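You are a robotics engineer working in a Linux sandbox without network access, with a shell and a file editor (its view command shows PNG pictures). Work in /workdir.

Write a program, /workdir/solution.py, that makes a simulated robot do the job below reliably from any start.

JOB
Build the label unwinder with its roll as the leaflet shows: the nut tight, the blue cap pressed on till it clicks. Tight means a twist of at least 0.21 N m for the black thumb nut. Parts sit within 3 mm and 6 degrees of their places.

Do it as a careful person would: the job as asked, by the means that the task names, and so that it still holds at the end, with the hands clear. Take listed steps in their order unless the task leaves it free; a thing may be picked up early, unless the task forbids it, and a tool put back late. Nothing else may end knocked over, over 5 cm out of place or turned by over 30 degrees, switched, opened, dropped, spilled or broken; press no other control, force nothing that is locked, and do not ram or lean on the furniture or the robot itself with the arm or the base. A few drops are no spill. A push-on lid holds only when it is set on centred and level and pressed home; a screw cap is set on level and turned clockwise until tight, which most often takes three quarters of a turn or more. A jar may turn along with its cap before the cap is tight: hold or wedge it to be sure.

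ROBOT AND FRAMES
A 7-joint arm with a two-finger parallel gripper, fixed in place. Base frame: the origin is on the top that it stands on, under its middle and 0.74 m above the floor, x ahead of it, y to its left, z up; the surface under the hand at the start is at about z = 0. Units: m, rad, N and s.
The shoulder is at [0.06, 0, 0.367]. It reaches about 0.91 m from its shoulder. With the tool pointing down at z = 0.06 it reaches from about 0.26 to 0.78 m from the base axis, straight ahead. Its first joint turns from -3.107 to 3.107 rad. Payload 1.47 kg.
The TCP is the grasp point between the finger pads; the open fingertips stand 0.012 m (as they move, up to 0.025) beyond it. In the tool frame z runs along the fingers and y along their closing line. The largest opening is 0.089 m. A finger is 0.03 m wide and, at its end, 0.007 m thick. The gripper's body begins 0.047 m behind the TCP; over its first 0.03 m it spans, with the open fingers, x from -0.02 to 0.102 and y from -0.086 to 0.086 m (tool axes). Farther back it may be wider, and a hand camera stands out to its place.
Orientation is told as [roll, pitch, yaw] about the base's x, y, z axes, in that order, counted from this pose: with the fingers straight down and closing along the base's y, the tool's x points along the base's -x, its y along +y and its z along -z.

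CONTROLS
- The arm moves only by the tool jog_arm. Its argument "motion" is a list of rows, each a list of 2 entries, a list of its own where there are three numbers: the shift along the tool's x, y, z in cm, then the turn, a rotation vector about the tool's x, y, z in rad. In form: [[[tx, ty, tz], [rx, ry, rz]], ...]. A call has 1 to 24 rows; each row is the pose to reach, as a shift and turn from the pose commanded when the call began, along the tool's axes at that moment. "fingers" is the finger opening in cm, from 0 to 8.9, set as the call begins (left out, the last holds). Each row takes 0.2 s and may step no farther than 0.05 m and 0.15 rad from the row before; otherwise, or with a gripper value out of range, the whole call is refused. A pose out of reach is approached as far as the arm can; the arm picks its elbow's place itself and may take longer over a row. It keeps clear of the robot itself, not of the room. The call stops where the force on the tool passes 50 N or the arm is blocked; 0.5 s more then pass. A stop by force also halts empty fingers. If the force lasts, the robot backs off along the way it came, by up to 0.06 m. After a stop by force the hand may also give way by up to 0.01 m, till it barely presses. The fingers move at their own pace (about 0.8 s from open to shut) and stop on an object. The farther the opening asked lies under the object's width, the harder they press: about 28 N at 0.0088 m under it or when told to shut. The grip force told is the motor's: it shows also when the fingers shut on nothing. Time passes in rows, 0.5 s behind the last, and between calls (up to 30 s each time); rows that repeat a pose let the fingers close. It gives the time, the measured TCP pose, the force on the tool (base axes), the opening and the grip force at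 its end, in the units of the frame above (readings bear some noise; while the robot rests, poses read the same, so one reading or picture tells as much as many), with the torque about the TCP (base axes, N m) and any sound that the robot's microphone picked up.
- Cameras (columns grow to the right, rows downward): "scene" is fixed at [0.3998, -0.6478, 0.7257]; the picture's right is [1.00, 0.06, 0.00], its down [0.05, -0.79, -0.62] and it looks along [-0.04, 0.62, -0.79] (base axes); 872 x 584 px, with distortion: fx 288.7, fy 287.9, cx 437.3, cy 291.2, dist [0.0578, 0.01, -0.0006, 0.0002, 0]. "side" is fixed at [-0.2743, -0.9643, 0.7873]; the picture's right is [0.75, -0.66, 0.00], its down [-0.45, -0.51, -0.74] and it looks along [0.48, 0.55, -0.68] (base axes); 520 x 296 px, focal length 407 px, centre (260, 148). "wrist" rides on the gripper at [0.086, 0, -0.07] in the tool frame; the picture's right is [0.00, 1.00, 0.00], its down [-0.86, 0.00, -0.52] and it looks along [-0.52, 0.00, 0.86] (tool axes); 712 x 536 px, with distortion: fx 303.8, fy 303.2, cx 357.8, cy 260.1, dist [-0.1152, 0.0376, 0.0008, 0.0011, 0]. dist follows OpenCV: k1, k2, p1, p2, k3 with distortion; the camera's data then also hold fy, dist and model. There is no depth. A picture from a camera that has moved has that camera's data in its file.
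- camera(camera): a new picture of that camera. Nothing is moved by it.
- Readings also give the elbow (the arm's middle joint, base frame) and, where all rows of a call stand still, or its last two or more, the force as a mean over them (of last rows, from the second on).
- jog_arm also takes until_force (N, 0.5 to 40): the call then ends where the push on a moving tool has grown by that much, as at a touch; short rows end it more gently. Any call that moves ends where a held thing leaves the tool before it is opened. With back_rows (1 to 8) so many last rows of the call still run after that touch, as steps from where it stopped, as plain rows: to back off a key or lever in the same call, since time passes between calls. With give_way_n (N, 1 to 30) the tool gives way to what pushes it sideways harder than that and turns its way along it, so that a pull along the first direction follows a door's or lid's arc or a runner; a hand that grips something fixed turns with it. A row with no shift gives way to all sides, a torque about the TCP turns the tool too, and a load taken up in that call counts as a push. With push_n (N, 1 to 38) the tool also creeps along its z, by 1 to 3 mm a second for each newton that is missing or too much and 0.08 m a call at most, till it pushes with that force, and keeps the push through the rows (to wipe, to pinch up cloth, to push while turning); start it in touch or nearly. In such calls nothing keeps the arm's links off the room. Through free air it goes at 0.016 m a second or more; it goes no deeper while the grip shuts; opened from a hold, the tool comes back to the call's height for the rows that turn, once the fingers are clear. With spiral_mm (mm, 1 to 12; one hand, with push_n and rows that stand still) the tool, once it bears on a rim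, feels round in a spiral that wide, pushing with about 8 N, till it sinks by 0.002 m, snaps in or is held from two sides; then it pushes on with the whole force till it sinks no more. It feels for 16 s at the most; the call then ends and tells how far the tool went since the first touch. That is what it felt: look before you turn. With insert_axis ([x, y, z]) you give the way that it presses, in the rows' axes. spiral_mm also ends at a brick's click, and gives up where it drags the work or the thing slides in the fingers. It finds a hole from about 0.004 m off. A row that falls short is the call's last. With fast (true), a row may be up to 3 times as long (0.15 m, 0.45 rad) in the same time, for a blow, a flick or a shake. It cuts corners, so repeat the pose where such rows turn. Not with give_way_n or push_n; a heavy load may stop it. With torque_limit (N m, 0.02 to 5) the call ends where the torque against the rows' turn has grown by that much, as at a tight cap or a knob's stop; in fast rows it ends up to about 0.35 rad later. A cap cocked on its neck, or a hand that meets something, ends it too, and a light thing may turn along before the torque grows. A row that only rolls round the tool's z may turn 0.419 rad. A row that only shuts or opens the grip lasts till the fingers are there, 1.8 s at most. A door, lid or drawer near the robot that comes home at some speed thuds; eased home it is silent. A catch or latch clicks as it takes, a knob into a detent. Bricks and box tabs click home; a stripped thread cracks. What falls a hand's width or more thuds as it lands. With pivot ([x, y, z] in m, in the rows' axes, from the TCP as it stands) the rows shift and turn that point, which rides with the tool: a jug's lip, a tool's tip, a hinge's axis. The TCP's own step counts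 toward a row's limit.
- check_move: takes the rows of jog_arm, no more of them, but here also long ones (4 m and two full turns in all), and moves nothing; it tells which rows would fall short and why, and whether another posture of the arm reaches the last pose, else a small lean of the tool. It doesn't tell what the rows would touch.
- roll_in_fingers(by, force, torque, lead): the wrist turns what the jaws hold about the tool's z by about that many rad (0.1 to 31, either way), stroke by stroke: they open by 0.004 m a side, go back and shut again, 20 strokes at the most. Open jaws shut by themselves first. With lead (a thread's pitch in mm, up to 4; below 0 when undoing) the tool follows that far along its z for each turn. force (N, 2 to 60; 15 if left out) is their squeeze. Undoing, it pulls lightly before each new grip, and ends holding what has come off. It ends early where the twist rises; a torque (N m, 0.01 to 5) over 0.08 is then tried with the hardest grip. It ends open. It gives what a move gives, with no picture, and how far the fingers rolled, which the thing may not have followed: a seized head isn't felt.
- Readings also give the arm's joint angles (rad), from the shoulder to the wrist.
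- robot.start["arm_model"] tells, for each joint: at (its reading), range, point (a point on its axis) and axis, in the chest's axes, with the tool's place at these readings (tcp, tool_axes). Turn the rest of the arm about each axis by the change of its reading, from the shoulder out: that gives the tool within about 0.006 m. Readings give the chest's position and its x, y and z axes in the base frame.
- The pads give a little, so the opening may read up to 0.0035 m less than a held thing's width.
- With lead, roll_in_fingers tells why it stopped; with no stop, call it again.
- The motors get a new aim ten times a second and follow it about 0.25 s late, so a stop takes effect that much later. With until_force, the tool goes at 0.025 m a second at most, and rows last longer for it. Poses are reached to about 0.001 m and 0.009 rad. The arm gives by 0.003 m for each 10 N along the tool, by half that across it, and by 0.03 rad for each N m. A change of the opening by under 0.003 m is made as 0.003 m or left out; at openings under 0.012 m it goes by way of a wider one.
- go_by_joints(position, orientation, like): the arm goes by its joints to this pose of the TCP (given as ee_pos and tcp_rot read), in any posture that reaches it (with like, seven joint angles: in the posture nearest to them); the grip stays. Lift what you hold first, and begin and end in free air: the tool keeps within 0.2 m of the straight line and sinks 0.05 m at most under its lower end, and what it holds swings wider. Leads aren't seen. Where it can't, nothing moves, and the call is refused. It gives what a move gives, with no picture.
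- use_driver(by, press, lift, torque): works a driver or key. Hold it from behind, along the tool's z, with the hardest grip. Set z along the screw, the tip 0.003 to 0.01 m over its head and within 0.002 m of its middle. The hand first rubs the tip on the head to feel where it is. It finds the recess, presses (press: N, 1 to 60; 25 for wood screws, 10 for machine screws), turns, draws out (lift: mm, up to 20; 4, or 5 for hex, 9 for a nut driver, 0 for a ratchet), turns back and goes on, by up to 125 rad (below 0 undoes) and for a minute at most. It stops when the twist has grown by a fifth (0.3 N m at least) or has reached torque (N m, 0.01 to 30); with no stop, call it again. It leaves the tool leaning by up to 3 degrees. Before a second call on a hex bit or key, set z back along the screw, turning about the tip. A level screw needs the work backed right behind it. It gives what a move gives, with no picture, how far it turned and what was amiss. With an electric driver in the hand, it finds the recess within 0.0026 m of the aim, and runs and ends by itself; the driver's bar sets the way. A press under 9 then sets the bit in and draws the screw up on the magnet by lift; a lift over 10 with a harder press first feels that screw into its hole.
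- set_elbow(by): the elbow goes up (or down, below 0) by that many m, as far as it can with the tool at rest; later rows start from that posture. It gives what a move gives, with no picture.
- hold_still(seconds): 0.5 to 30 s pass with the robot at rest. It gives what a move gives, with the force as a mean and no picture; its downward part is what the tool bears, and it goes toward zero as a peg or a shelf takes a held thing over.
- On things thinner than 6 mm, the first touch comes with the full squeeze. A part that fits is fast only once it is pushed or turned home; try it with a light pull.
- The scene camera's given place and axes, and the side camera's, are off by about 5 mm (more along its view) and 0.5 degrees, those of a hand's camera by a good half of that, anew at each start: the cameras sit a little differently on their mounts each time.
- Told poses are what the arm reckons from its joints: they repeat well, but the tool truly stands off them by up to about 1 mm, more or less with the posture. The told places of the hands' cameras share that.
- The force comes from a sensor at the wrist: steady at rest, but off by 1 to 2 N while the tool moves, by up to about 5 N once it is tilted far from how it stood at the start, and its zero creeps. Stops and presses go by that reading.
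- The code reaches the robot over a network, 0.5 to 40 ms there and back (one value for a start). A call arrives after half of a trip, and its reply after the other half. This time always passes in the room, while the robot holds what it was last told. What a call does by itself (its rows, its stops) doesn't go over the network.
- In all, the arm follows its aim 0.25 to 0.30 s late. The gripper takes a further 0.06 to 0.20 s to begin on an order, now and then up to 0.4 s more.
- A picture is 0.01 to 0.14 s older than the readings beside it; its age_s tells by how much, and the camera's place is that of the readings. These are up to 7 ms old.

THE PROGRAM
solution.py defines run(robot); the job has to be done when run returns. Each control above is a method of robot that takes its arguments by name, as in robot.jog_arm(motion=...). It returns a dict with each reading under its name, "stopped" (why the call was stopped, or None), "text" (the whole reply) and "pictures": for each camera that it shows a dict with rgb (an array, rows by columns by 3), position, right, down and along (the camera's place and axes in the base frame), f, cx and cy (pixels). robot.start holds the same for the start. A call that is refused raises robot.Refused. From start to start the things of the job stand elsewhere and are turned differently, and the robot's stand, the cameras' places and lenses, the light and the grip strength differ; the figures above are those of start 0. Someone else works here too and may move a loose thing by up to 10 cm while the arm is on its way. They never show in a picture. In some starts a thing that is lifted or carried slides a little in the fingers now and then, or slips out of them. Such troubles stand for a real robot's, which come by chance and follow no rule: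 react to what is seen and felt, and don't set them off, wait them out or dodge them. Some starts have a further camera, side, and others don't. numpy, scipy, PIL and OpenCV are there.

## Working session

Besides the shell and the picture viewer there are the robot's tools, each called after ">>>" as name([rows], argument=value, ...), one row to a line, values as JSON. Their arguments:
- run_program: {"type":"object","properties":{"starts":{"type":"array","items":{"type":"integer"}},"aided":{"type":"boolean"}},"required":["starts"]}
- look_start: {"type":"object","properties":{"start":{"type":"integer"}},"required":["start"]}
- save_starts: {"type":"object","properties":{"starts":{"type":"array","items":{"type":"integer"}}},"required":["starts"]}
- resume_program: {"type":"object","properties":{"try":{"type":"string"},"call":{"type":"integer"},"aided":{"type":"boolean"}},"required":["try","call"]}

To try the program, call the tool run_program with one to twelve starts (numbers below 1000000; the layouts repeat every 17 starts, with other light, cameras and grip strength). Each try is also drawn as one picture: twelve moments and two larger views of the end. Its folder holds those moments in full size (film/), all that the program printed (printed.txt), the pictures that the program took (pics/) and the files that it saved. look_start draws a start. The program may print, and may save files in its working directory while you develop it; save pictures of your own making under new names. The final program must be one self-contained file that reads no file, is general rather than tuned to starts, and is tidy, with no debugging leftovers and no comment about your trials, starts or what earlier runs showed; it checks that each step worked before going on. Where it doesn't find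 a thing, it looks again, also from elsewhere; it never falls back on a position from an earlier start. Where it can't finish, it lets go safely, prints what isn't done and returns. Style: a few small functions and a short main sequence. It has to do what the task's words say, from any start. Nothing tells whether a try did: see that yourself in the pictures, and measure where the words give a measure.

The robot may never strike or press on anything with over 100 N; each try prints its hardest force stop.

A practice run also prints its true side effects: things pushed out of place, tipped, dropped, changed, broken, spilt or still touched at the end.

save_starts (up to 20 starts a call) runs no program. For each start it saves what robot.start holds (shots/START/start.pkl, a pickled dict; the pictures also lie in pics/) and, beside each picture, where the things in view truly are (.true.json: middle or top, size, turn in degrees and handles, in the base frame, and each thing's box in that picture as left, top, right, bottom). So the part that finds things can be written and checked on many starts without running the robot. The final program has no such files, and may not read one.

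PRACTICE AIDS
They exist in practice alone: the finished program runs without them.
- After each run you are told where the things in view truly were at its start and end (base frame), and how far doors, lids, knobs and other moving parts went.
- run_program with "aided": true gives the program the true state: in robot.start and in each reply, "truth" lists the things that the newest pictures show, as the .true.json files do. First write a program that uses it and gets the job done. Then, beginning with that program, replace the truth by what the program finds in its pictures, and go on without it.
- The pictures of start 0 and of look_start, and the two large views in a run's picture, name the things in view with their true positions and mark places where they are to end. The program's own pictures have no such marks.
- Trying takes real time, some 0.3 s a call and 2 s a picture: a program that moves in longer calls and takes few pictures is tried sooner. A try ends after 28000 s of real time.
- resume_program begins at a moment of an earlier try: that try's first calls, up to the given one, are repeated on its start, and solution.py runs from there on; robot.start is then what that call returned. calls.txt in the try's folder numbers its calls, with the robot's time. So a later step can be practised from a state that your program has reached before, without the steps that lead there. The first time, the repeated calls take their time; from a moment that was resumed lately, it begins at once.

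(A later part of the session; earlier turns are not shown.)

>>> run_program(starts=[9,4,8,15], aided=true)

```text
start 9: the program ran to its end; ended at 1662 s after 1053 calls; force stops 0; side effects: unwinder roller on the floor; picture: runs/020_start9/film.png
truly, at the start (base frame, m): unwinder base middle [0.275, -0.46, 0.055], turned -78.0 degrees; green bush middle [0.394, -0.364, 0.006], turned -94.0 degrees; grey platter middle [0.327, -0.271, 0.014], turned -98.0 degrees; narrow label roll middle [0.269, -0.699, 0.02], turned 92.0 degrees; orange flange middle [0.121, -0.436, 0.013], turned -85.0 degrees; red brake ring middle [0.084, -0.359, 0.005], turned 175.0 degrees; guide spool middle [0.372, -0.695, 0.026], turned -140.0 degrees; black thumb nut middle [0.405, -0.456, 0.015], turned 28.0 degrees; blue end cap middle [0.151, -0.598, 0.009], turned -121.0 degrees; unwinder leaflet middle [0.593, -0.435, 0.133], turned -85.0 degrees; green bottle middle [0.27, -0.11, 0.044], turned 35.0 degrees; pink bottle middle [0.2, -0.11, 0.044], turned -40.0 degrees; purple bottle middle [0.34, -0.04, 0.044], turned 85.0 degrees; orange bottle middle [0.27, -0.04, 0.044], turned 10.0 degrees
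truly, at the end (base frame, m): unwinder base middle [0.275, -0.46, 0.055], turned -78.0 degrees; green bush middle [0.267, -0.426, 0.02], turned -26.0 degrees; grey platter middle [0.267, -0.426, 0.04], turned -49.0 degrees; narrow label roll middle [0.267, -0.426, 0.05], turned 116.0 degrees; orange flange middle [0.268, -0.426, 0.075], turned 85.0 degrees; red brake ring middle [0.268, -0.426, 0.093], turned -98.0 degrees; guide spool middle [0.331, -0.262, -0.727], turned -11.0 degrees; black thumb nut middle [0.268, -0.426, 0.112], turned 136.0 degrees; blue end cap middle [0.151, -0.598, 0.009], turned -121.0 degrees; unwinder leaflet middle [0.593, -0.435, 0.133], turned -85.0 degrees
DROP grey platter lean 0.00 at [0.1016, -0.5242, 0.0896]
Trouble with the grey platter: dropped.
DROP orange flange lean 0.00 at [0.2186, -0.4445, 0.1697]
Trouble with the orange flange: dropped.
Trouble with the orange flange: it has swung in the fingers.
DROP black thumb nut lean -1.07 at [0.3076, -0.4344, 0.1496]
Trouble with the black thumb nut: dropped.
The nut bears a twist of 0.32 N m.
DROP guide spool lean -0.78 at [0.2091, -0.5201, 0.1299]
Trouble with the guide spool: dropped.
Trouble with the guide spool: the hand finds no room.
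Trouble with the guide spool: the hand finds no room.
Trouble with the guide spool: it is nowhere to be seen.
Trouble with the guide spool: the hand finds no room.
Trouble with the guide spool: the hand finds no room.
Stopped: the guide spool could not be put on. Not done: guide spool, blue end cap

start 4: the program ran to its end; ended at 1126 s after 631 calls; force stops 0; side effects: none; picture: runs/020_start4/film.png
truly, at the start (base frame, m): unwinder base middle [0.267, -0.254, 0.055], turned -94.0 degrees; green bush middle [0.243, -0.072, 0.006], turned -93.0 degrees; grey platter middle [0.387, -0.059, 0.014], turned -25.0 degrees; narrow label roll middle [0.483, -0.466, 0.02], turned 89.0 degrees; orange flange middle [0.408, -0.242, 0.013], turned -122.0 degrees; red brake ring middle [0.11, -0.449, 0.005], turned 37.0 degrees; guide spool middle [0.283, -0.498, 0.026], turned -68.0 degrees; black thumb nut middle [0.097, -0.245, 0.015], turned 165.0 degrees; blue end cap middle [0.157, -0.281, 0.009], turned 113.0 degrees
truly, at the end (base frame, m): unwinder base middle [0.267, -0.254, 0.055], turned -94.0 degrees; green bush middle [0.27, -0.22, 0.02], turned -90.0 degrees; grey platter middle [0.269, -0.22, 0.04], turned 104.0 degrees; narrow label roll middle [0.27, -0.219, 0.05], turned 176.0 degrees; orange flange middle [0.27, -0.219, 0.075], turned -72.0 degrees; red brake ring middle [0.27, -0.22, 0.093], turned 109.0 degrees; guide spool middle [0.262, -0.329, 0.048], turned 141.0 degrees; black thumb nut middle [0.27, -0.22, 0.112], turned 156.0 degrees; blue end cap middle [0.262, -0.329, 0.084], turned 133.0 degrees; unwinder leaflet middle [0.6, -0.204, 0.133], turned -87.0 degrees
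DROP grey platter lean 0.00 at [0.1935, -0.4562, 0.09]
Trouble with the grey platter: dropped.
DROP orange flange lean 0.00 at [0.1931, -0.4555, 0.09]
Trouble with the orange flange: dropped.
DROP black thumb nut lean -0.78 at [0.2254, -0.3233, 0.1294]
Trouble with the black thumb nut: dropped.
The nut bears a twist of 0.37 N m.
DROP guide spool lean -0.63 at [0.2662, -0.3636, 0.1299]
Trouble with the guide spool: dropped.
DROP blue end cap lean -0.95 at [0.2536, -0.3827, 0.1298]
Trouble with the blue end cap: dropped.
The cap has clicked.
The unwinder is built.

start 8: the program ran to its end; ended at 1519 s after 847 calls; force stops 0; side effects: none; picture: runs/020_start8/film.png
truly, at the start (base frame, m): unwinder base middle [0.177, -0.276, 0.055], turned 32.0 degrees; green bush middle [0.14, -0.45, 0.006], turned 126.0 degrees; grey platter middle [0.388, -0.105, 0.014], turned 57.0 degrees; narrow label roll middle [0.383, -0.626, 0.02], turned 18.0 degrees; orange flange middle [0.368, -0.315, 0.013], turned 16.0 degrees; red brake ring middle [0.32, -0.435, 0.005], turned -99.0 degrees; guide spool middle [0.356, -0.542, 0.026], turned -143.0 degrees; black thumb nut middle [0.384, -0.415, 0.015], turned 41.0 degrees; blue end cap middle [0.215, -0.497, 0.009], turned -93.0 degrees; green bottle middle [0.27, -0.01, 0.044], turned 35.0 degrees; pink bottle middle [0.2, -0.01, 0.044], turned -40.0 degrees; unwinder leaflet middle [0.596, -0.286, 0.133], turned -94.0 degrees; orange bottle middle [0.27, 0.06, 0.044], turned 10.0 degrees; green bottle middle [0.2, 0.06, 0.044], turned -65.0 degrees; purple bottle middle [0.34, 0.06, 0.044], turned 85.0 degrees
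truly, at the end (base frame, m): 
DROP grey platter lean 0.00 at [0.1599, -0.4347, 0.0898]
Trouble with the grey platter: dropped.
DROP orange flange lean 0.00 at [0.1201, -0.4778, 0.0901]
Trouble with the orange flange: dropped.
DROP black thumb nut lean -0.58 at [0.2181, -0.3298, 0.0894]
Trouble with the black thumb nut: dropped.
The nut bears a twist of 0.35 N m.
DROP guide spool lean -0.85 at [0.2865, -0.357, 0.0903]
Trouble with the guide spool: dropped.
Trouble with the guide spool: it cannot be taken upright.
Trouble with the guide spool: it cannot be taken upright.
Trouble with the guide spool: it cannot be taken upright.
Trouble with the guide spool: it cannot be taken upright.
Trouble with the guide spool: it cannot be taken upright.
Stopped: the guide spool could not be put on. Not done: guide spool, blue end cap

start 15: the program ran to its end; ended at 379 s after 234 calls; force stops 0; side effects: none; picture: runs/020_start15/film.png
truly, at the start (base frame, m): unwinder base middle [0.153, 0.422, 0.055], turned 73.0 degrees; green bush middle [0.184, 0.588, 0.006], turned 180.0 degrees; grey platter middle [0.374, 0.599, 0.014], turned 62.0 degrees; narrow label roll middle [0.276, 0.15, 0.02], turned -75.0 degrees; orange flange middle [0.297, 0.454, 0.013], turned -88.0 degrees; red brake ring middle [0.433, 0.242, 0.005], turned -160.0 degrees; guide spool middle [0.369, 0.378, 0.026], turned -95.0 degrees; black thumb nut middle [0.198, 0.101, 0.015], turned 73.0 degrees; blue end cap middle [0.408, 0.309, 0.009], turned -109.0 degrees
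truly, at the end (base frame, m): unwinder base middle [0.153, 0.422, 0.055], turned 73.0 degrees; green bush middle [0.143, 0.388, 0.02], turned -91.0 degrees; grey platter middle [0.143, 0.389, 0.04], turned -115.0 degrees; narrow label roll middle [0.143, 0.389, 0.05], turned 52.0 degrees; orange flange middle [0.208, 0.401, 0.031], turned -109.0 degrees; red brake ring middle [0.433, 0.242, 0.005], turned -160.0 degrees; guide spool middle [0.369, 0.378, 0.026], turned -95.0 degrees; black thumb nut middle [0.198, 0.101, 0.015], turned 73.0 degrees; blue end cap middle [0.408, 0.309, 0.009], turned -109.0 degrees; pink bottle middle [0.2, 0.74, 0.044], turned -40.0 degrees; green bottle middle [0.27, 0.74, 0.044], turned 35.0 degrees
DROP grey platter lean 0.00 at [0.3044, 0.5351, 0.0899]
Trouble with the grey platter: dropped.
DROP orange flange lean 0.00 at [0.2049, 0.4147, 0.1294]
Trouble with the orange flange: dropped.
Trouble with the orange flange: the hand finds no room.
solution.py:1367: RuntimeWarning: invalid value encountered in arccos
  def _pose(P): return f'{(P[:3,3]*1000).round(1)} tilt {np.degrees(np.arccos(min(1,P[2,2]))):.1f} yaw {np.degrees(np.arctan2(P[1,0],P[0,0])):.1f}'
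Trouble with the orange flange: the hand finds no room.
Trouble with the orange flange: the hand finds no room.
Trouble with the orange flange: it is nowhere to be seen.
Trouble with the orange flange: the hand finds no room.
Stopped: the orange flange could not be put on. Not done: orange flange, red brake ring, black thumb nut, guide spool, blue end cap
```

```bash
cd /workdir && ls && wc -l src/*.py && ./lk 020_start8 | cut -c1-220 | tail -80
```

```text
__pycache__
dev
lg
lk
mk
pics
runs
shots
solution.py
src
src_v1
src_v2
start0
  190 src/a_head.py
  173 src/b_vision.py
  125 src/c_fit.py
  188 src/d_arm.py
  232 src/e_bench.py
  422 src/f_job.py
 1330 total
 #747 {m: 4} p=[0.268,-0.4282,0.1253] r=[0.0,-0.201,2.025] w=0.0392 
 #748 {m: 11,uf: 8} p=[0.2654,-0.4227,0.0729] r=[0.0,-0.201,2.023] w=0.0392 
 #750 {m: 9,uf: 8} p=[0.2641,-0.4195,0.0323] r=[0.0,-0.199,2.023] w=0.0392 
 #751 {m: 4,fingers: 1.0} p=[0.2641,-0.4194,0.0323] r=[0.0,-0.199,2.023] w=0.0211 
 #752 {m: 2,uf: 7} p=[0.2638,-0.4188,0.045] r=[0.0,-0.201,2.023] w=0.0211 
 #753 {m: 7} p=[0.2702,-0.433,0.1996] r=[0.0,-0.201,2.023] w=0.0211 
 #755 {m: 4} p=[0.2675,-0.4281,0.1251] r=[0.0,-0.201,2.023] w=0.0211 
 #756 {m: 14,uf: 8} p=[0.2649,-0.4217,0.0566] r=[0.0,-0.201,2.023] w=0.0211 
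 #757 {m: 14,uf: 4} p=[0.2638,-0.4198,0.0321] r=[-0.002,-0.199,2.025] w=0.0211 
 #758 {m: 3,fingers: 3.9099} p=[0.2636,-0.4195,0.0309] r=[-0.002,-0.199,2.025] w=0.0392 
 #759 {m: 7} p=[0.2707,-0.4335,0.1981] r=[-0.002,-0.199,2.025] w=0.0392 
Trouble with the guide spool: it cannot be taken upright.
 #760 {m: 3,fingers: 5.72} p=[0.2705,-0.4337,0.1984] r=[-0.002,-0.199,2.025] w=0.0573 
 measure_anyhow guide spool [ 264.7 -420.9 0. ] yaw 0.0 truth [([0.271,-0.435,0.194],180,-50.0)] mid [ 0.2647 -0.4209 0.026 ] 
 #769 {m: 3,fingers: 3.8} p=[0.2709,-0.4341,0.2] r=[-0.005,-0.201,2.025] w=0.0379 
 #771 {m: 4} p=[0.2682,-0.4278,0.1247] r=[0.002,-0.204,2.023] w=0.0379 
 #772 {m: 11,uf: 8} p=[0.2649,-0.4232,0.0729] r=[0.002,-0.202,2.023] w=0.0379 
 #774 {m: 9,uf: 8} p=[0.264,-0.4199,0.033] r=[0.002,-0.202,2.023] w=0.0379 
 #775 {m: 4,fingers: 1.0} p=[0.2639,-0.4198,0.0329] r=[0.002,-0.202,2.023] w=0.0211 
 #776 {m: 2,uf: 7} p=[0.2635,-0.4188,0.045] r=[0.002,-0.202,2.023] w=0.0211 
 #777 {m: 7} p=[0.2708,-0.4326,0.1998] r=[0.002,-0.202,2.023] w=0.0211 
 #779 {m: 4} p=[0.2678,-0.4269,0.1253] r=[0.002,-0.181,2.021] w=0.0211 
 #780 {m: 14,uf: 8} p=[0.2642,-0.421,0.0574] r=[0.002,-0.183,2.021] w=0.0211 
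 #781 {m: 14,uf: 4} p=[0.264,-0.4195,0.0325] r=[0.002,-0.181,2.021] w=0.0211 stopped in row 14: 
 #782 {m: 3,fingers: 3.9099} p=[0.264,-0.4195,0.0325] r=[0.002,-0.181,2.021] w=0.0392 
 #783 {m: 7} p=[0.2699,-0.4328,0.2006] r=[0.002,-0.181,2.021] w=0.0392 
 #784 {m: 1} p=[0.2718,-0.4348,0.1999] r=[-0.004,-0.202,2.023] w=0.0392 
 #786 {m: 4} p=[0.2682,-0.4273,0.1247] r=[-0.004,-0.202,2.021] w=0.0392 
 #787 {m: 11,uf: 8} p=[0.2655,-0.423,0.073] r=[-0.004,-0.201,2.023] w=0.0392 
 #789 {m: 9,uf: 8} p=[0.2641,-0.4189,0.0323] r=[-0.004,-0.203,2.023] w=0.0392 
 #790 {m: 4,fingers: 1.0} p=[0.2641,-0.419,0.0322] r=[-0.004,-0.203,2.023] w=0.0211 
 #791 {m: 2,uf: 7} p=[0.2639,-0.4188,0.0446] r=[-0.004,-0.203,2.023] w=0.0211 
 #792 {m: 7} p=[0.2705,-0.4332,0.2004] r=[-0.004,-0.203,2.023] w=0.0211 
 #794 {m: 4} p=[0.2671,-0.4265,0.1255] r=[-0.004,-0.201,2.023] w=0.0211 
 #795 {m: 14,uf: 8} p=[0.2645,-0.4204,0.0567] r=[-0.004,-0.203,2.023] w=0.0211 
 #796 {m: 14,uf: 4} p=[0.2634,-0.4193,0.0321] r=[-0.003,-0.201,2.021] w=0.0211 
 #797 {m: 3,fingers: 3.9099} p=[0.2631,-0.4186,0.0306] r=[-0.003,-0.201,2.021] w=0.0392 
 #798 {m: 7} p=[0.2702,-0.4331,0.2009] r=[-0.002,-0.199,2.021] w=0.0392 
 #799 {m: 1} p=[0.2714,-0.434,0.2006] r=[0.004,-0.194,2.03] w=0.0392 
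 #801 {m: 4} p=[0.2676,-0.4275,0.1257] r=[0.004,-0.195,2.03] w=0.0392 
 #802 {m: 11,uf: 8} p=[0.265,-0.4225,0.0725] r=[0.004,-0.195,2.03] w=0.0392 
 #804 {m: 9,uf: 8} p=[0.264,-0.4196,0.0326] r=[0.004,-0.195,2.03] w=0.0392 
 #805 {m: 4,fingers: 1.0} p=[0.264,-0.4195,0.0326] r=[0.004,-0.195,2.03] w=0.0211 
 #806 {m: 3,uf: 7} p=[0.2633,-0.4185,0.0453] r=[0.004,-0.194,2.03] w=0.0211 
 #807 {m: 7} p=[0.2707,-0.4322,0.2003] r=[0.004,-0.195,2.03] w=0.0211 
 #809 {m: 4} p=[0.2678,-0.4272,0.1257] r=[0.0,-0.171,2.03] w=0.0211 
 #810 {m: 14,uf: 8} p=[0.2646,-0.4211,0.0565] r=[0.0,-0.173,2.03] w=0.0211 
 #811 {m: 14,uf: 4} p=[0.2637,-0.42,0.0319] r=[0.0,-0.171,2.03] w=0.0211 
 #812 {m: 3,fingers: 3.9099} p=[0.2638,-0.42,0.0308] r=[0.0,-0.171,2.03] w=0.0392 
 #813 {m: 7} p=[0.2702,-0.4319,0.2] r=[0.0,-0.171,2.028] w=0.0392 
 #814 {m: 1} p=[0.272,-0.4354,0.2004] r=[0.002,-0.202,2.02] w=0.0392 
 #816 {m: 4} p=[0.2679,-0.4289,0.1252] r=[0.002,-0.202,2.02] w=0.0392 
 #817 {m: 11,uf: 8} p=[0.2648,-0.4233,0.0728] r=[0.002,-0.202,2.02] w=0.0392 
 #819 {m: 9,uf: 8} p=[0.2636,-0.4198,0.0328] r=[0.002,-0.2,2.02] w=0.0392 
 #820 {m: 4,fingers: 1.0} p=[0.2635,-0.4197,0.0327] r=[0.002,-0.2,2.02] w=0.0211 
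 #821 {m: 2,uf: 7} p=[0.2635,-0.4195,0.0451] r=[0.002,-0.202,2.02] w=0.0211 
 #822 {m: 7} p=[0.2701,-0.4338,0.2002] r=[0.002,-0.202,2.02] w=0.0211 
 #824 {m: 4} p=[0.2676,-0.4275,0.1252] r=[0.0,-0.192,2.021] w=0.0211 
 #825 {m: 14,uf: 8} p=[0.2651,-0.4216,0.0563] r=[0.0,-0.192,2.019] w=0.0211 
 #826 {m: 14,uf: 4} p=[0.2639,-0.4192,0.0318] r=[0.002,-0.192,2.019] w=0.0211 stopped in row 14: 
 #827 {m: 3,fingers: 3.9099} p=[0.2639,-0.4192,0.0318] r=[0.002,-0.192,2.019] w=0.0392 
 #828 {m: 7} p=[0.2703,-0.4334,0.1997] r=[0.002,-0.187,2.019] w=0.0392 
 #829 {m: 1} p=[0.2712,-0.4339,0.2005] r=[-0.005,-0.195,2.03] w=0.0392 
 #831 {m: 4} p=[0.2672,-0.4282,0.1252] r=[-0.005,-0.195,2.03] w=0.0392 
 #832 {m: 11,uf: 8} p=[0.2652,-0.4233,0.0727] r=[-0.005,-0.195,2.03] w=0.0392 
 #834 {m: 9,uf: 8} p=[0.2639,-0.4192,0.0328] r=[-0.005,-0.195,2.03] w=0.0392 
 #835 {m: 4,fingers: 1.0} p=[0.2639,-0.4192,0.0327] r=[-0.005,-0.195,2.03] w=0.0211 
 #836 {m: 3,uf: 7} p=[0.264,-0.4193,0.0449] r=[-0.005,-0.195,2.03] w=0.0211 
 #837 {m: 7} p=[0.2702,-0.4326,0.2002] r=[-0.005,-0.195,2.03] w=0.0211 
 #839 {m: 1} p=[0.2693,-0.4322,0.1996] r=[0.0,-0.173,2.021] w=0.0211 
 #840 {m: 4} p=[0.267,-0.4274,0.1257] r=[0.0,-0.171,2.021] w=0.0211 
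 #841 {m: 14,uf: 8} p=[0.2652,-0.4215,0.0562] r=[0.0,-0.173,2.021] w=0.0211 
 #842 {m: 14,uf: 4} p=[0.2635,-0.4197,0.032] r=[0.0,-0.173,2.021] w=0.0211 
 #843 {m: 3,fingers: 3.9099} p=[0.2635,-0.4196,0.0303] r=[0.0,-0.173,2.021] w=0.0392 
 #844 {m: 7} p=[0.2698,-0.4319,0.2001] r=[0.0,-0.173,2.021] w=0.0392 
Trouble with the guide spool: it cannot be taken upright.
 #845 {m: 3,fingers: 5.72} p=[0.2697,-0.4321,0.2003] r=[0.0,-0.173,2.021] w=0.0573 
Stopped: the guide spool could not be put on. Not done: guide spool,blue end cap
 #846 {m: 3,fingers: 5.0} p=[0.2698,-0.4321,0.2003] r=[0.0,-0.173,2.021] w=0.05 
 #847 {m: 4} p=[0.269,-0.4325,0.2996] r=[0.0,-0.171,2.021] w=0.05 
```

```bash
cd /workdir && cat src/a_head.py src/d_arm.py
```

```text
"""Builds the label unwinder: bush, platter, roll, flange, brake ring and thumb nut go on the
tall spindle, guide spool and end cap on the short post.

Parts are found by colour and footprint, measured by fitting their outlines to the hand camera's
pictures, and threaded on under force control. Every step is checked and tried again if it failed.
Lengths are in m; a pose is a 4 x 4 matrix in the robot's base frame.
"""
from contextlib import suppress
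from dataclasses import dataclass
from functools import lru_cache, partial
from itertools import product
from typing import NamedTuple

import cv2
import numpy as np
from scipy import ndimage
from scipy.spatial.transform import Rotation


class Trouble(Exception):
    """A step did not work."""


class Refusal(Trouble):
    """The robot refused a call, and nothing moved."""


# ---------------------------------------------------------------- the things of the job

@dataclass(frozen=True)
class Post:
    offset: float       # from the plate's middle, along its length
    radius: float
    top: float


@dataclass(frozen=True)
class Part:
    name: str
    colour: str
    shape: tuple        # coaxial cylinders (radius, from, to), from the part's foot up
    bores: tuple        # radius of the hole in its foot and in its top
    width: float        # across, where the fingers take it
    tips: float         # height of the fingertips over its foot when it is held
    post: Post
    seat: float         # height of its foot over the bench when it is in place
    squeeze: float = 0.01   # how far under its width the fingers are told to go

    @property
    def radius(self):
        return max(r for r, _, _ in self.shape)

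    @property
    def height(self):
        return self.shape[-1][2]

    @property
    def reversible(self):
        return self.shape[0][0] == self.shape[-1][0] and self.bores[0] == self.bores[1]


PLATE = np.array([0.2, 0.12, 0.014])
PLATE_ROUNDING = 0.003
SPINDLE = Post(-0.035, 0.004, 0.110)
SHORT_POST = Post(0.075, 0.003, 0.085)
COLLAR = (0.008, 0.014, 0.022)

BUSH = Part("green bush", "green", ((0.012, 0, 0.012),), (0.0042, 0.0042), 0.024, 0.002, SPINDLE, 0.014)
PLATTER = Part("grey platter", "light", ((0.0455, 0, 0.0025), (0.012, 0.0025, 0.027)),
               (0.0042, 0.0042), 0.024, 0.013, SPINDLE, 0.026)
ROLL = Part("label roll", "light", ((0.0293, 0, 0.040),), (0.014, 0.014), 0.058, 0.018, SPINDLE, 0.029, 0.007)
FLANGE = Part("orange flange", "orange", ((0.012, 0, 0.008), (0.04, 0.008, 0.012), (0.015, 0.012, 0.026)),
              (0.0042, 0.0042), 0.030, 0.0145, SPINDLE, 0.0617)
RING = Part("red brake ring", "red", ((0.015, 0, 0.010),), (0.0042, 0.0042), 0.030, 0.002, SPINDLE, 0.0877, 0.007)
NUT = Part("black thumb nut", "dark", ((0.0118, 0, 0.018), (0.0158, 0.018, 0.0275), (0.013, 0.0275, 0.029)),
           (0.004, 0), 0.031, 0.013, SPINDLE, 0.0972)
SPOOL = Part("guide spool", "light", ((0.013, 0, 0.003), (0.010, 0.003, 0.049), (0.013, 0.049, 0.052)),
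             (0.0032, 0.0032), 0.020, 0.005, SHORT_POST, 0.022)
CAP = Part("blue end cap", "blue", ((0.009, 0, 0.0138), (0.007, 0.0138, 0.0168)),
           (0.003, 0), 0.018, 0.003, SHORT_POST, 0.075)
PARTS = (BUSH, PLATTER, ROLL, FLANGE, RING, NUT, SPOOL, CAP)
TIGHT = 0.21        # N m
TRIES = 6           # for each part


# ---------------------------------------------------------------- geometry

UP = np.array([0.0, 0.0, 1.0])
TOOL_DOWN = np.diag([-1.0, 1.0, -1.0])


def make_pose(position, axes=np.eye(3)):
    pose = np.eye(4)
    pose[:3, :3], pose[:3, 3] = axes, position
    return pose


def turn(vector):
    return Rotation.from_rotvec(vector).as_matrix()


def apply(pose, points):
    return np.asarray(points) @ pose[:3, :3].T + pose[:3, 3]


def shifted(pose, by):
    return make_pose(pose[:3, 3] + by, pose[:3, :3])


def tool_pose(position, yaw, lean=0.0):
    """Fingers down, turned by yaw; a positive lean lowers the camera's side."""
    return make_pose(position, turn(yaw * UP) @ turn([0, -lean, 0]) @ TOOL_DOWN)


def tilted(position, heading, tilt):
    """A part's pose with its axis tipped towards a heading."""
    return make_pose(position, turn(heading * UP) @ turn([0, tilt, 0]))


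def wrap(angle):
    return (angle + np.pi) % (2 * np.pi) - np.pi


def circle(radius, z, count):
    angle = np.linspace(0, 2 * np.pi, count, endpoint=False)
    return np.c_[radius * np.cos(angle), radius * np.sin(angle), np.full(count, z)]


def fingertip_reach(opening):
    """How far the fingertips stand beyond the TCP; they swing on links."""
    return float(np.interp(opening, [0, 0.018, 0.031, 0.045, 0.058, 0.07, 0.089],
                           [0.0246, 0.0253, 0.025, 0.0238, 0.0218, 0.0188, 0.0125]))


def finger_boxes(opening):
    """Boxes (low corner, high corner) in the tool frame that hold the fingers and their links."""
    y, z = opening / 2, fingertip_reach(opening)
    one_side = (([-0.015, y, z - 0.02], [0.015, y + 0.008, z]),
                ([-0.016, y, z - 0.045], [0.016, y + 0.018, z - 0.02]),
                ([-0.02, y + 0.002, z - 0.058], [0.02, y + 0.03, z - 0.04]),
                ([-0.02, 0.02, -0.07], [0.02, max(y + 0.042, 0.062), z - 0.055]))
    return [np.array(box) * [1, side, 1] for box in one_side for side in (1, -1)]


def yaw_of(pose):
    return np.arctan2(-pose[0, 1], pose[1, 1])


def turn_between(start, goal):
    """The rotation vector, in the base frame, from one pose's axes to another's."""
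    return Rotation.from_matrix(goal[:3, :3] @ start[:3, :3].T).as_rotvec()


def apart(one, other):
    """How far two poses differ, with turns counted at a hand's length."""
    return max(np.linalg.norm((one - other)[:3, 3]), 0.07 * np.linalg.norm(turn_between(one, other)))


def wrist_of(pose):
    return pose[:3, 3] - 0.2 * pose[:3, 2]


def lean_of(pose):
    return np.arctan2(-pose[2, 0], -pose[2, 2])


def raised(pose, height):
    """A tool pose drawn back to a height, half upwards and half along the fingers."""
    way = UP - pose[:3, 2]
    return shifted(pose, way * (height - pose[2, 3]) / way[2])


def box_points(box, spacing):
    """Points all over a box, which is given by two opposite corners."""
    ticks = [np.linspace(a, b, int(abs(b - a) / spacing) + 2) for a, b in np.transpose(box)]
    return np.array(list(product(*ticks)))


def box_distance(points, low, high):
    return np.maximum(low - points, points - high).max(-1)


def shape_distance(shape, points):
    """How far points lie outside a stack of cylinders; negative inside."""
    across, z = np.hypot(points[..., 0], points[..., 1]), points[..., 2]
    return np.min([np.maximum(across - r, np.maximum(low - z, z - high)) for r, low, high in shape], 0)


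def shape_points(shape):
    return np.vstack([circle(r, z, 16) for r, low, high in shape for z in (low, high)])


# ---------------------------------------------------------------- the arm

STILL = [[0, 0, 0], [0, 0, 0]]
STRETCHED = (0.72, 0.35)    # the angles of elbow and wrist where they are too straight to work well
CRAMPED = 0.2           # the wrist's distance from the first joint where it would meet the robot's body
CAREFUL_HEIGHT = 0.125  # below it the fingers are among the things on the bench
TRAVEL_HEIGHT = 0.2
CLEAR_HEIGHT = 0.3
WIDEST = 0.089


class Kinematics:
    """The arm's joints, kept in the postures where the upper arm is not twisted."""

    def __init__(self, start):
        model = start["arm_model"]
        chest = make_pose(start["chest position"], np.transpose(start["chest axes"]))
        self.points, self.axes = apply(chest, model["point"]), np.array(model["axis"]) @ chest[:3, :3].T
        self.angles, self.limits = np.array(model["at"]), np.array(model["range"])
        self.tool = chest @ make_pose(model["tcp"], Rotation.from_matrix(np.transpose(model["tool_axes"])).as_matrix())
        self.column = self.points[0, :2]

    def polar(self, position):
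        """Distance and bearing from the first joint's axis."""
        x, y = position[:2] - self.column
        return np.hypot(x, y), np.arctan2(y, x)

    def forward(self, joints):
        moved, points, axes = np.eye(4), [], []
        for point, axis, spin in zip(self.points, self.axes, turn(self.axes * (joints - self.angles)[:, None])):
            points.append(apply(moved, point))
            axes.append(moved[:3, :3] @ axis)
            moved = moved @ make_pose(point - spin @ point, spin)
        return moved @ self.tool, np.array(points), np.array(axes)

    def solve(self, pose):
        """Joint angles that reach a pose with some room to spare, or None."""
        distance, bearing = self.polar(wrist_of(pose))
        if distance < CRAMPED:
            return None
        joints = np.array([bearing, 0.3, 0, 1.3, 0, 1.5, np.pi + bearing - yaw_of(pose)])
        for _ in range(25):
            tool, points, axes = self.forward(joints)
            error = np.r_[pose[:3, 3] - tool[:3, 3], 0.3 * turn_between(tool, pose)]
            if np.linalg.norm(error) < 2e-4:
                joints[6] = wrap(joints[6])
                inside = np.all((joints > self.limits[:, 0] + 0.04) & (joints < self.limits[:, 1] - 0.04))
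                return joints if inside and joints[3] > STRETCHED[0] and joints[5] > STRETCHED[1] else None
            jacobian = np.c_[np.cross(axes, tool[:3, 3] - points), 0.3 * axes].T * [1, 1, 0, 1, 1, 1, 1]
            step = jacobian.T @ np.linalg.solve(jacobian @ jacobian.T + 1e-5 * np.eye(6), error)
            joints = joints + step / max(1, np.abs(step).max() / 0.5)
        return None


class Arm(Kinematics):
    """Moves the robot and keeps its latest readings."""

    def __init__(self, robot):
        super().__init__(robot.start)
        self.robot, self.state = robot, robot.start
        self.seat = np.linalg.inv(self.pose) @ camera_pose(robot.start["pictures"]["wrist"])
        self.mount = np.zeros(6)
        self.aim = self.pose        # the commanded pose, from which rows count
        self.held = None            # the pose of the held part in the tool frame
        self.least_width = 0        # a narrower opening means that the fingers have lost it

    @property
    def pose(self):
        return make_pose(self.state["ee_pos"], Rotation.from_euler("xyz", self.state["tcp_rot"]).as_matrix() @ TOOL_DOWN)

    @property
    def height(self):
        return self.state["ee_pos"][2]

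    @property
    def width(self):
        return self.state["width"]

    def call(self, control, aim=None, **arguments):
        """Works a control that ends at aim (by default, where the hand is) and notices a lost part."""
        try:
            self.state = getattr(self.robot, control)(**arguments)
        except self.robot.Refused as why:
            raise Refusal(f"the robot refused ({why})") from why
        aim = self.aim if aim is None else aim
        self.aim = aim if not self.state["stopped"] and self.is_at(aim, 0.0015) else self.pose
        if self.width < self.least_width:
            self.held, self.least_width = None, 0
            raise Trouble("the fingers hold nothing")
        return self.state

    def is_at(self, pose, within):
        return apart(self.pose, pose) < within

    def look(self):
        picture = self.robot.camera(camera="wrist")["pictures"]["wrist"]
        return View(picture, self.pose, self.width, self.seat, self.mount)

    def open(self, opening):
        self.held, self.least_width = None, 0
        if abs(opening - self.width) > 0.002:
            self.call("jog_arm", motion=[STILL] * 3, fingers=100 * min(opening, WIDEST))

    def grip(self, width, squeeze):
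        self.least_width = max(width - 0.75 * squeeze, 0.002)
        self.call("jog_arm", motion=[STILL] * 4, fingers=100 * max(width - squeeze, 0))

    def glide(self, goal, step=0.025, **options):
        """Goes straight to a pose; tells whether nothing stopped it."""
        for _ in range(6):
            relative = np.linalg.inv(self.aim) @ goal
            shift, spin = relative[:3, 3], Rotation.from_matrix(relative[:3, :3]).as_rotvec()
            count = int(max(np.linalg.norm(shift) / step, np.linalg.norm(spin) / 0.1)) + 1
            shares = np.arange(1, min(count, 24) + 1) / count
            rows = [[(100 * share * shift).tolist(), (share * spin).tolist()] for share in shares]
            end = self.aim @ make_pose(shares[-1] * shift, turn(shares[-1] * spin))
            if self.call("jog_arm", end, motion=rows, **options)["stopped"]:
                return False
            if count <= 24 and self.is_at(goal, 0.004):
                return True
        return False

    def move(self, goal, **options):
        if not self.is_at(goal, 0.0015) and not self.glide(goal, **options):
            raise Trouble(f"the hand did not get where it should ({'stopped' if self.state['stopped'] else 'out of reach'})")

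    def hop(self, goal):
        """Goes to a pose by the joints, or straight if they find no way."""
        joints = self.solve(goal)
        if joints is None:
            raise Trouble("a pose is out of reach")
        angles = Rotation.from_matrix(goal[:3, :3] @ TOOL_DOWN).as_euler("xyz")
        try:
            self.call("go_by_joints", goal, position=goal[:3, 3].tolist(), orientation=angles.tolist(), like=joints.tolist())
        except Refusal:
            self.move(goal)
        if self.state["stopped"]:
            raise Trouble("the arm was stopped on its way")

    def rise(self):
        if self.height < TRAVEL_HEIGHT - 0.01:
            self.move(raised(self.aim, TRAVEL_HEIGHT))

    def lower(self, goal):
        """Comes down to a pose; near it and among the things on the bench it goes slowly and stops at a touch."""
        self.move(raised(goal, min(self.height, max(CAREFUL_HEIGHT, goal[2, 3] + 0.02))))
        self.move(goal, step=0.005, until_force=8)

    def travel(self, goal):
        """Rises, goes over everything on the bench in short hops, and comes down to a pose."""
        self.rise()
        above = raised(goal, max(TRAVEL_HEIGHT, goal[2, 3]))
        if not self.is_at(above, 0.03):
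            self.move(self.roomy(self.aim))
            self.hop_along(self.aim, self.roomy(above))
        self.move(above)
        if goal[2, 3] < above[2, 3]:
            self.lower(goal)

    def hop_along(self, start, end):
        first, last = (np.r_[pose[:3, 3], self.twist_of(pose), lean_of(pose)] for pose in (start, end))
        change = last - first
        count = int(max(np.linalg.norm(change[:3]) / 0.22, abs(change[3]) / 2.8, abs(change[4]) / 0.36)) + 1
        for share in np.arange(1, count) / count:
            *position, twist, lean = first + share * change
            between = self.roomy(self.twisted(np.array(position), np.clip(twist, -2.5, 2.5), lean))
            if self.solve(between) is not None:
                self.hop(between)
        self.hop(end)

    def roomy(self, pose):
        """The nearest pose with the same axes from which the hand can swing round."""
        return shifted(pose, self.within_reach(wrist_of(pose)) - wrist_of(pose))

    def twist_of(self, pose):
        """How far the camera is turned away from pointing outwards; about the last joint's angle."""
        return wrap(np.pi + self.polar(pose[:3, 3])[1] - yaw_of(pose))

    def twisted(self, position, twist, lean=0.0):
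        return tool_pose(position, np.pi + self.polar(position)[1] - twist, lean)

    def within_reach(self, position):
        """The nearest place where the hand can turn freely."""
        distance, bearing = self.polar(position)
        distance = np.clip(distance, 0.28, 0.66)
        return np.r_[self.column + distance * np.array([np.cos(bearing), np.sin(bearing)]), position[2]]
```

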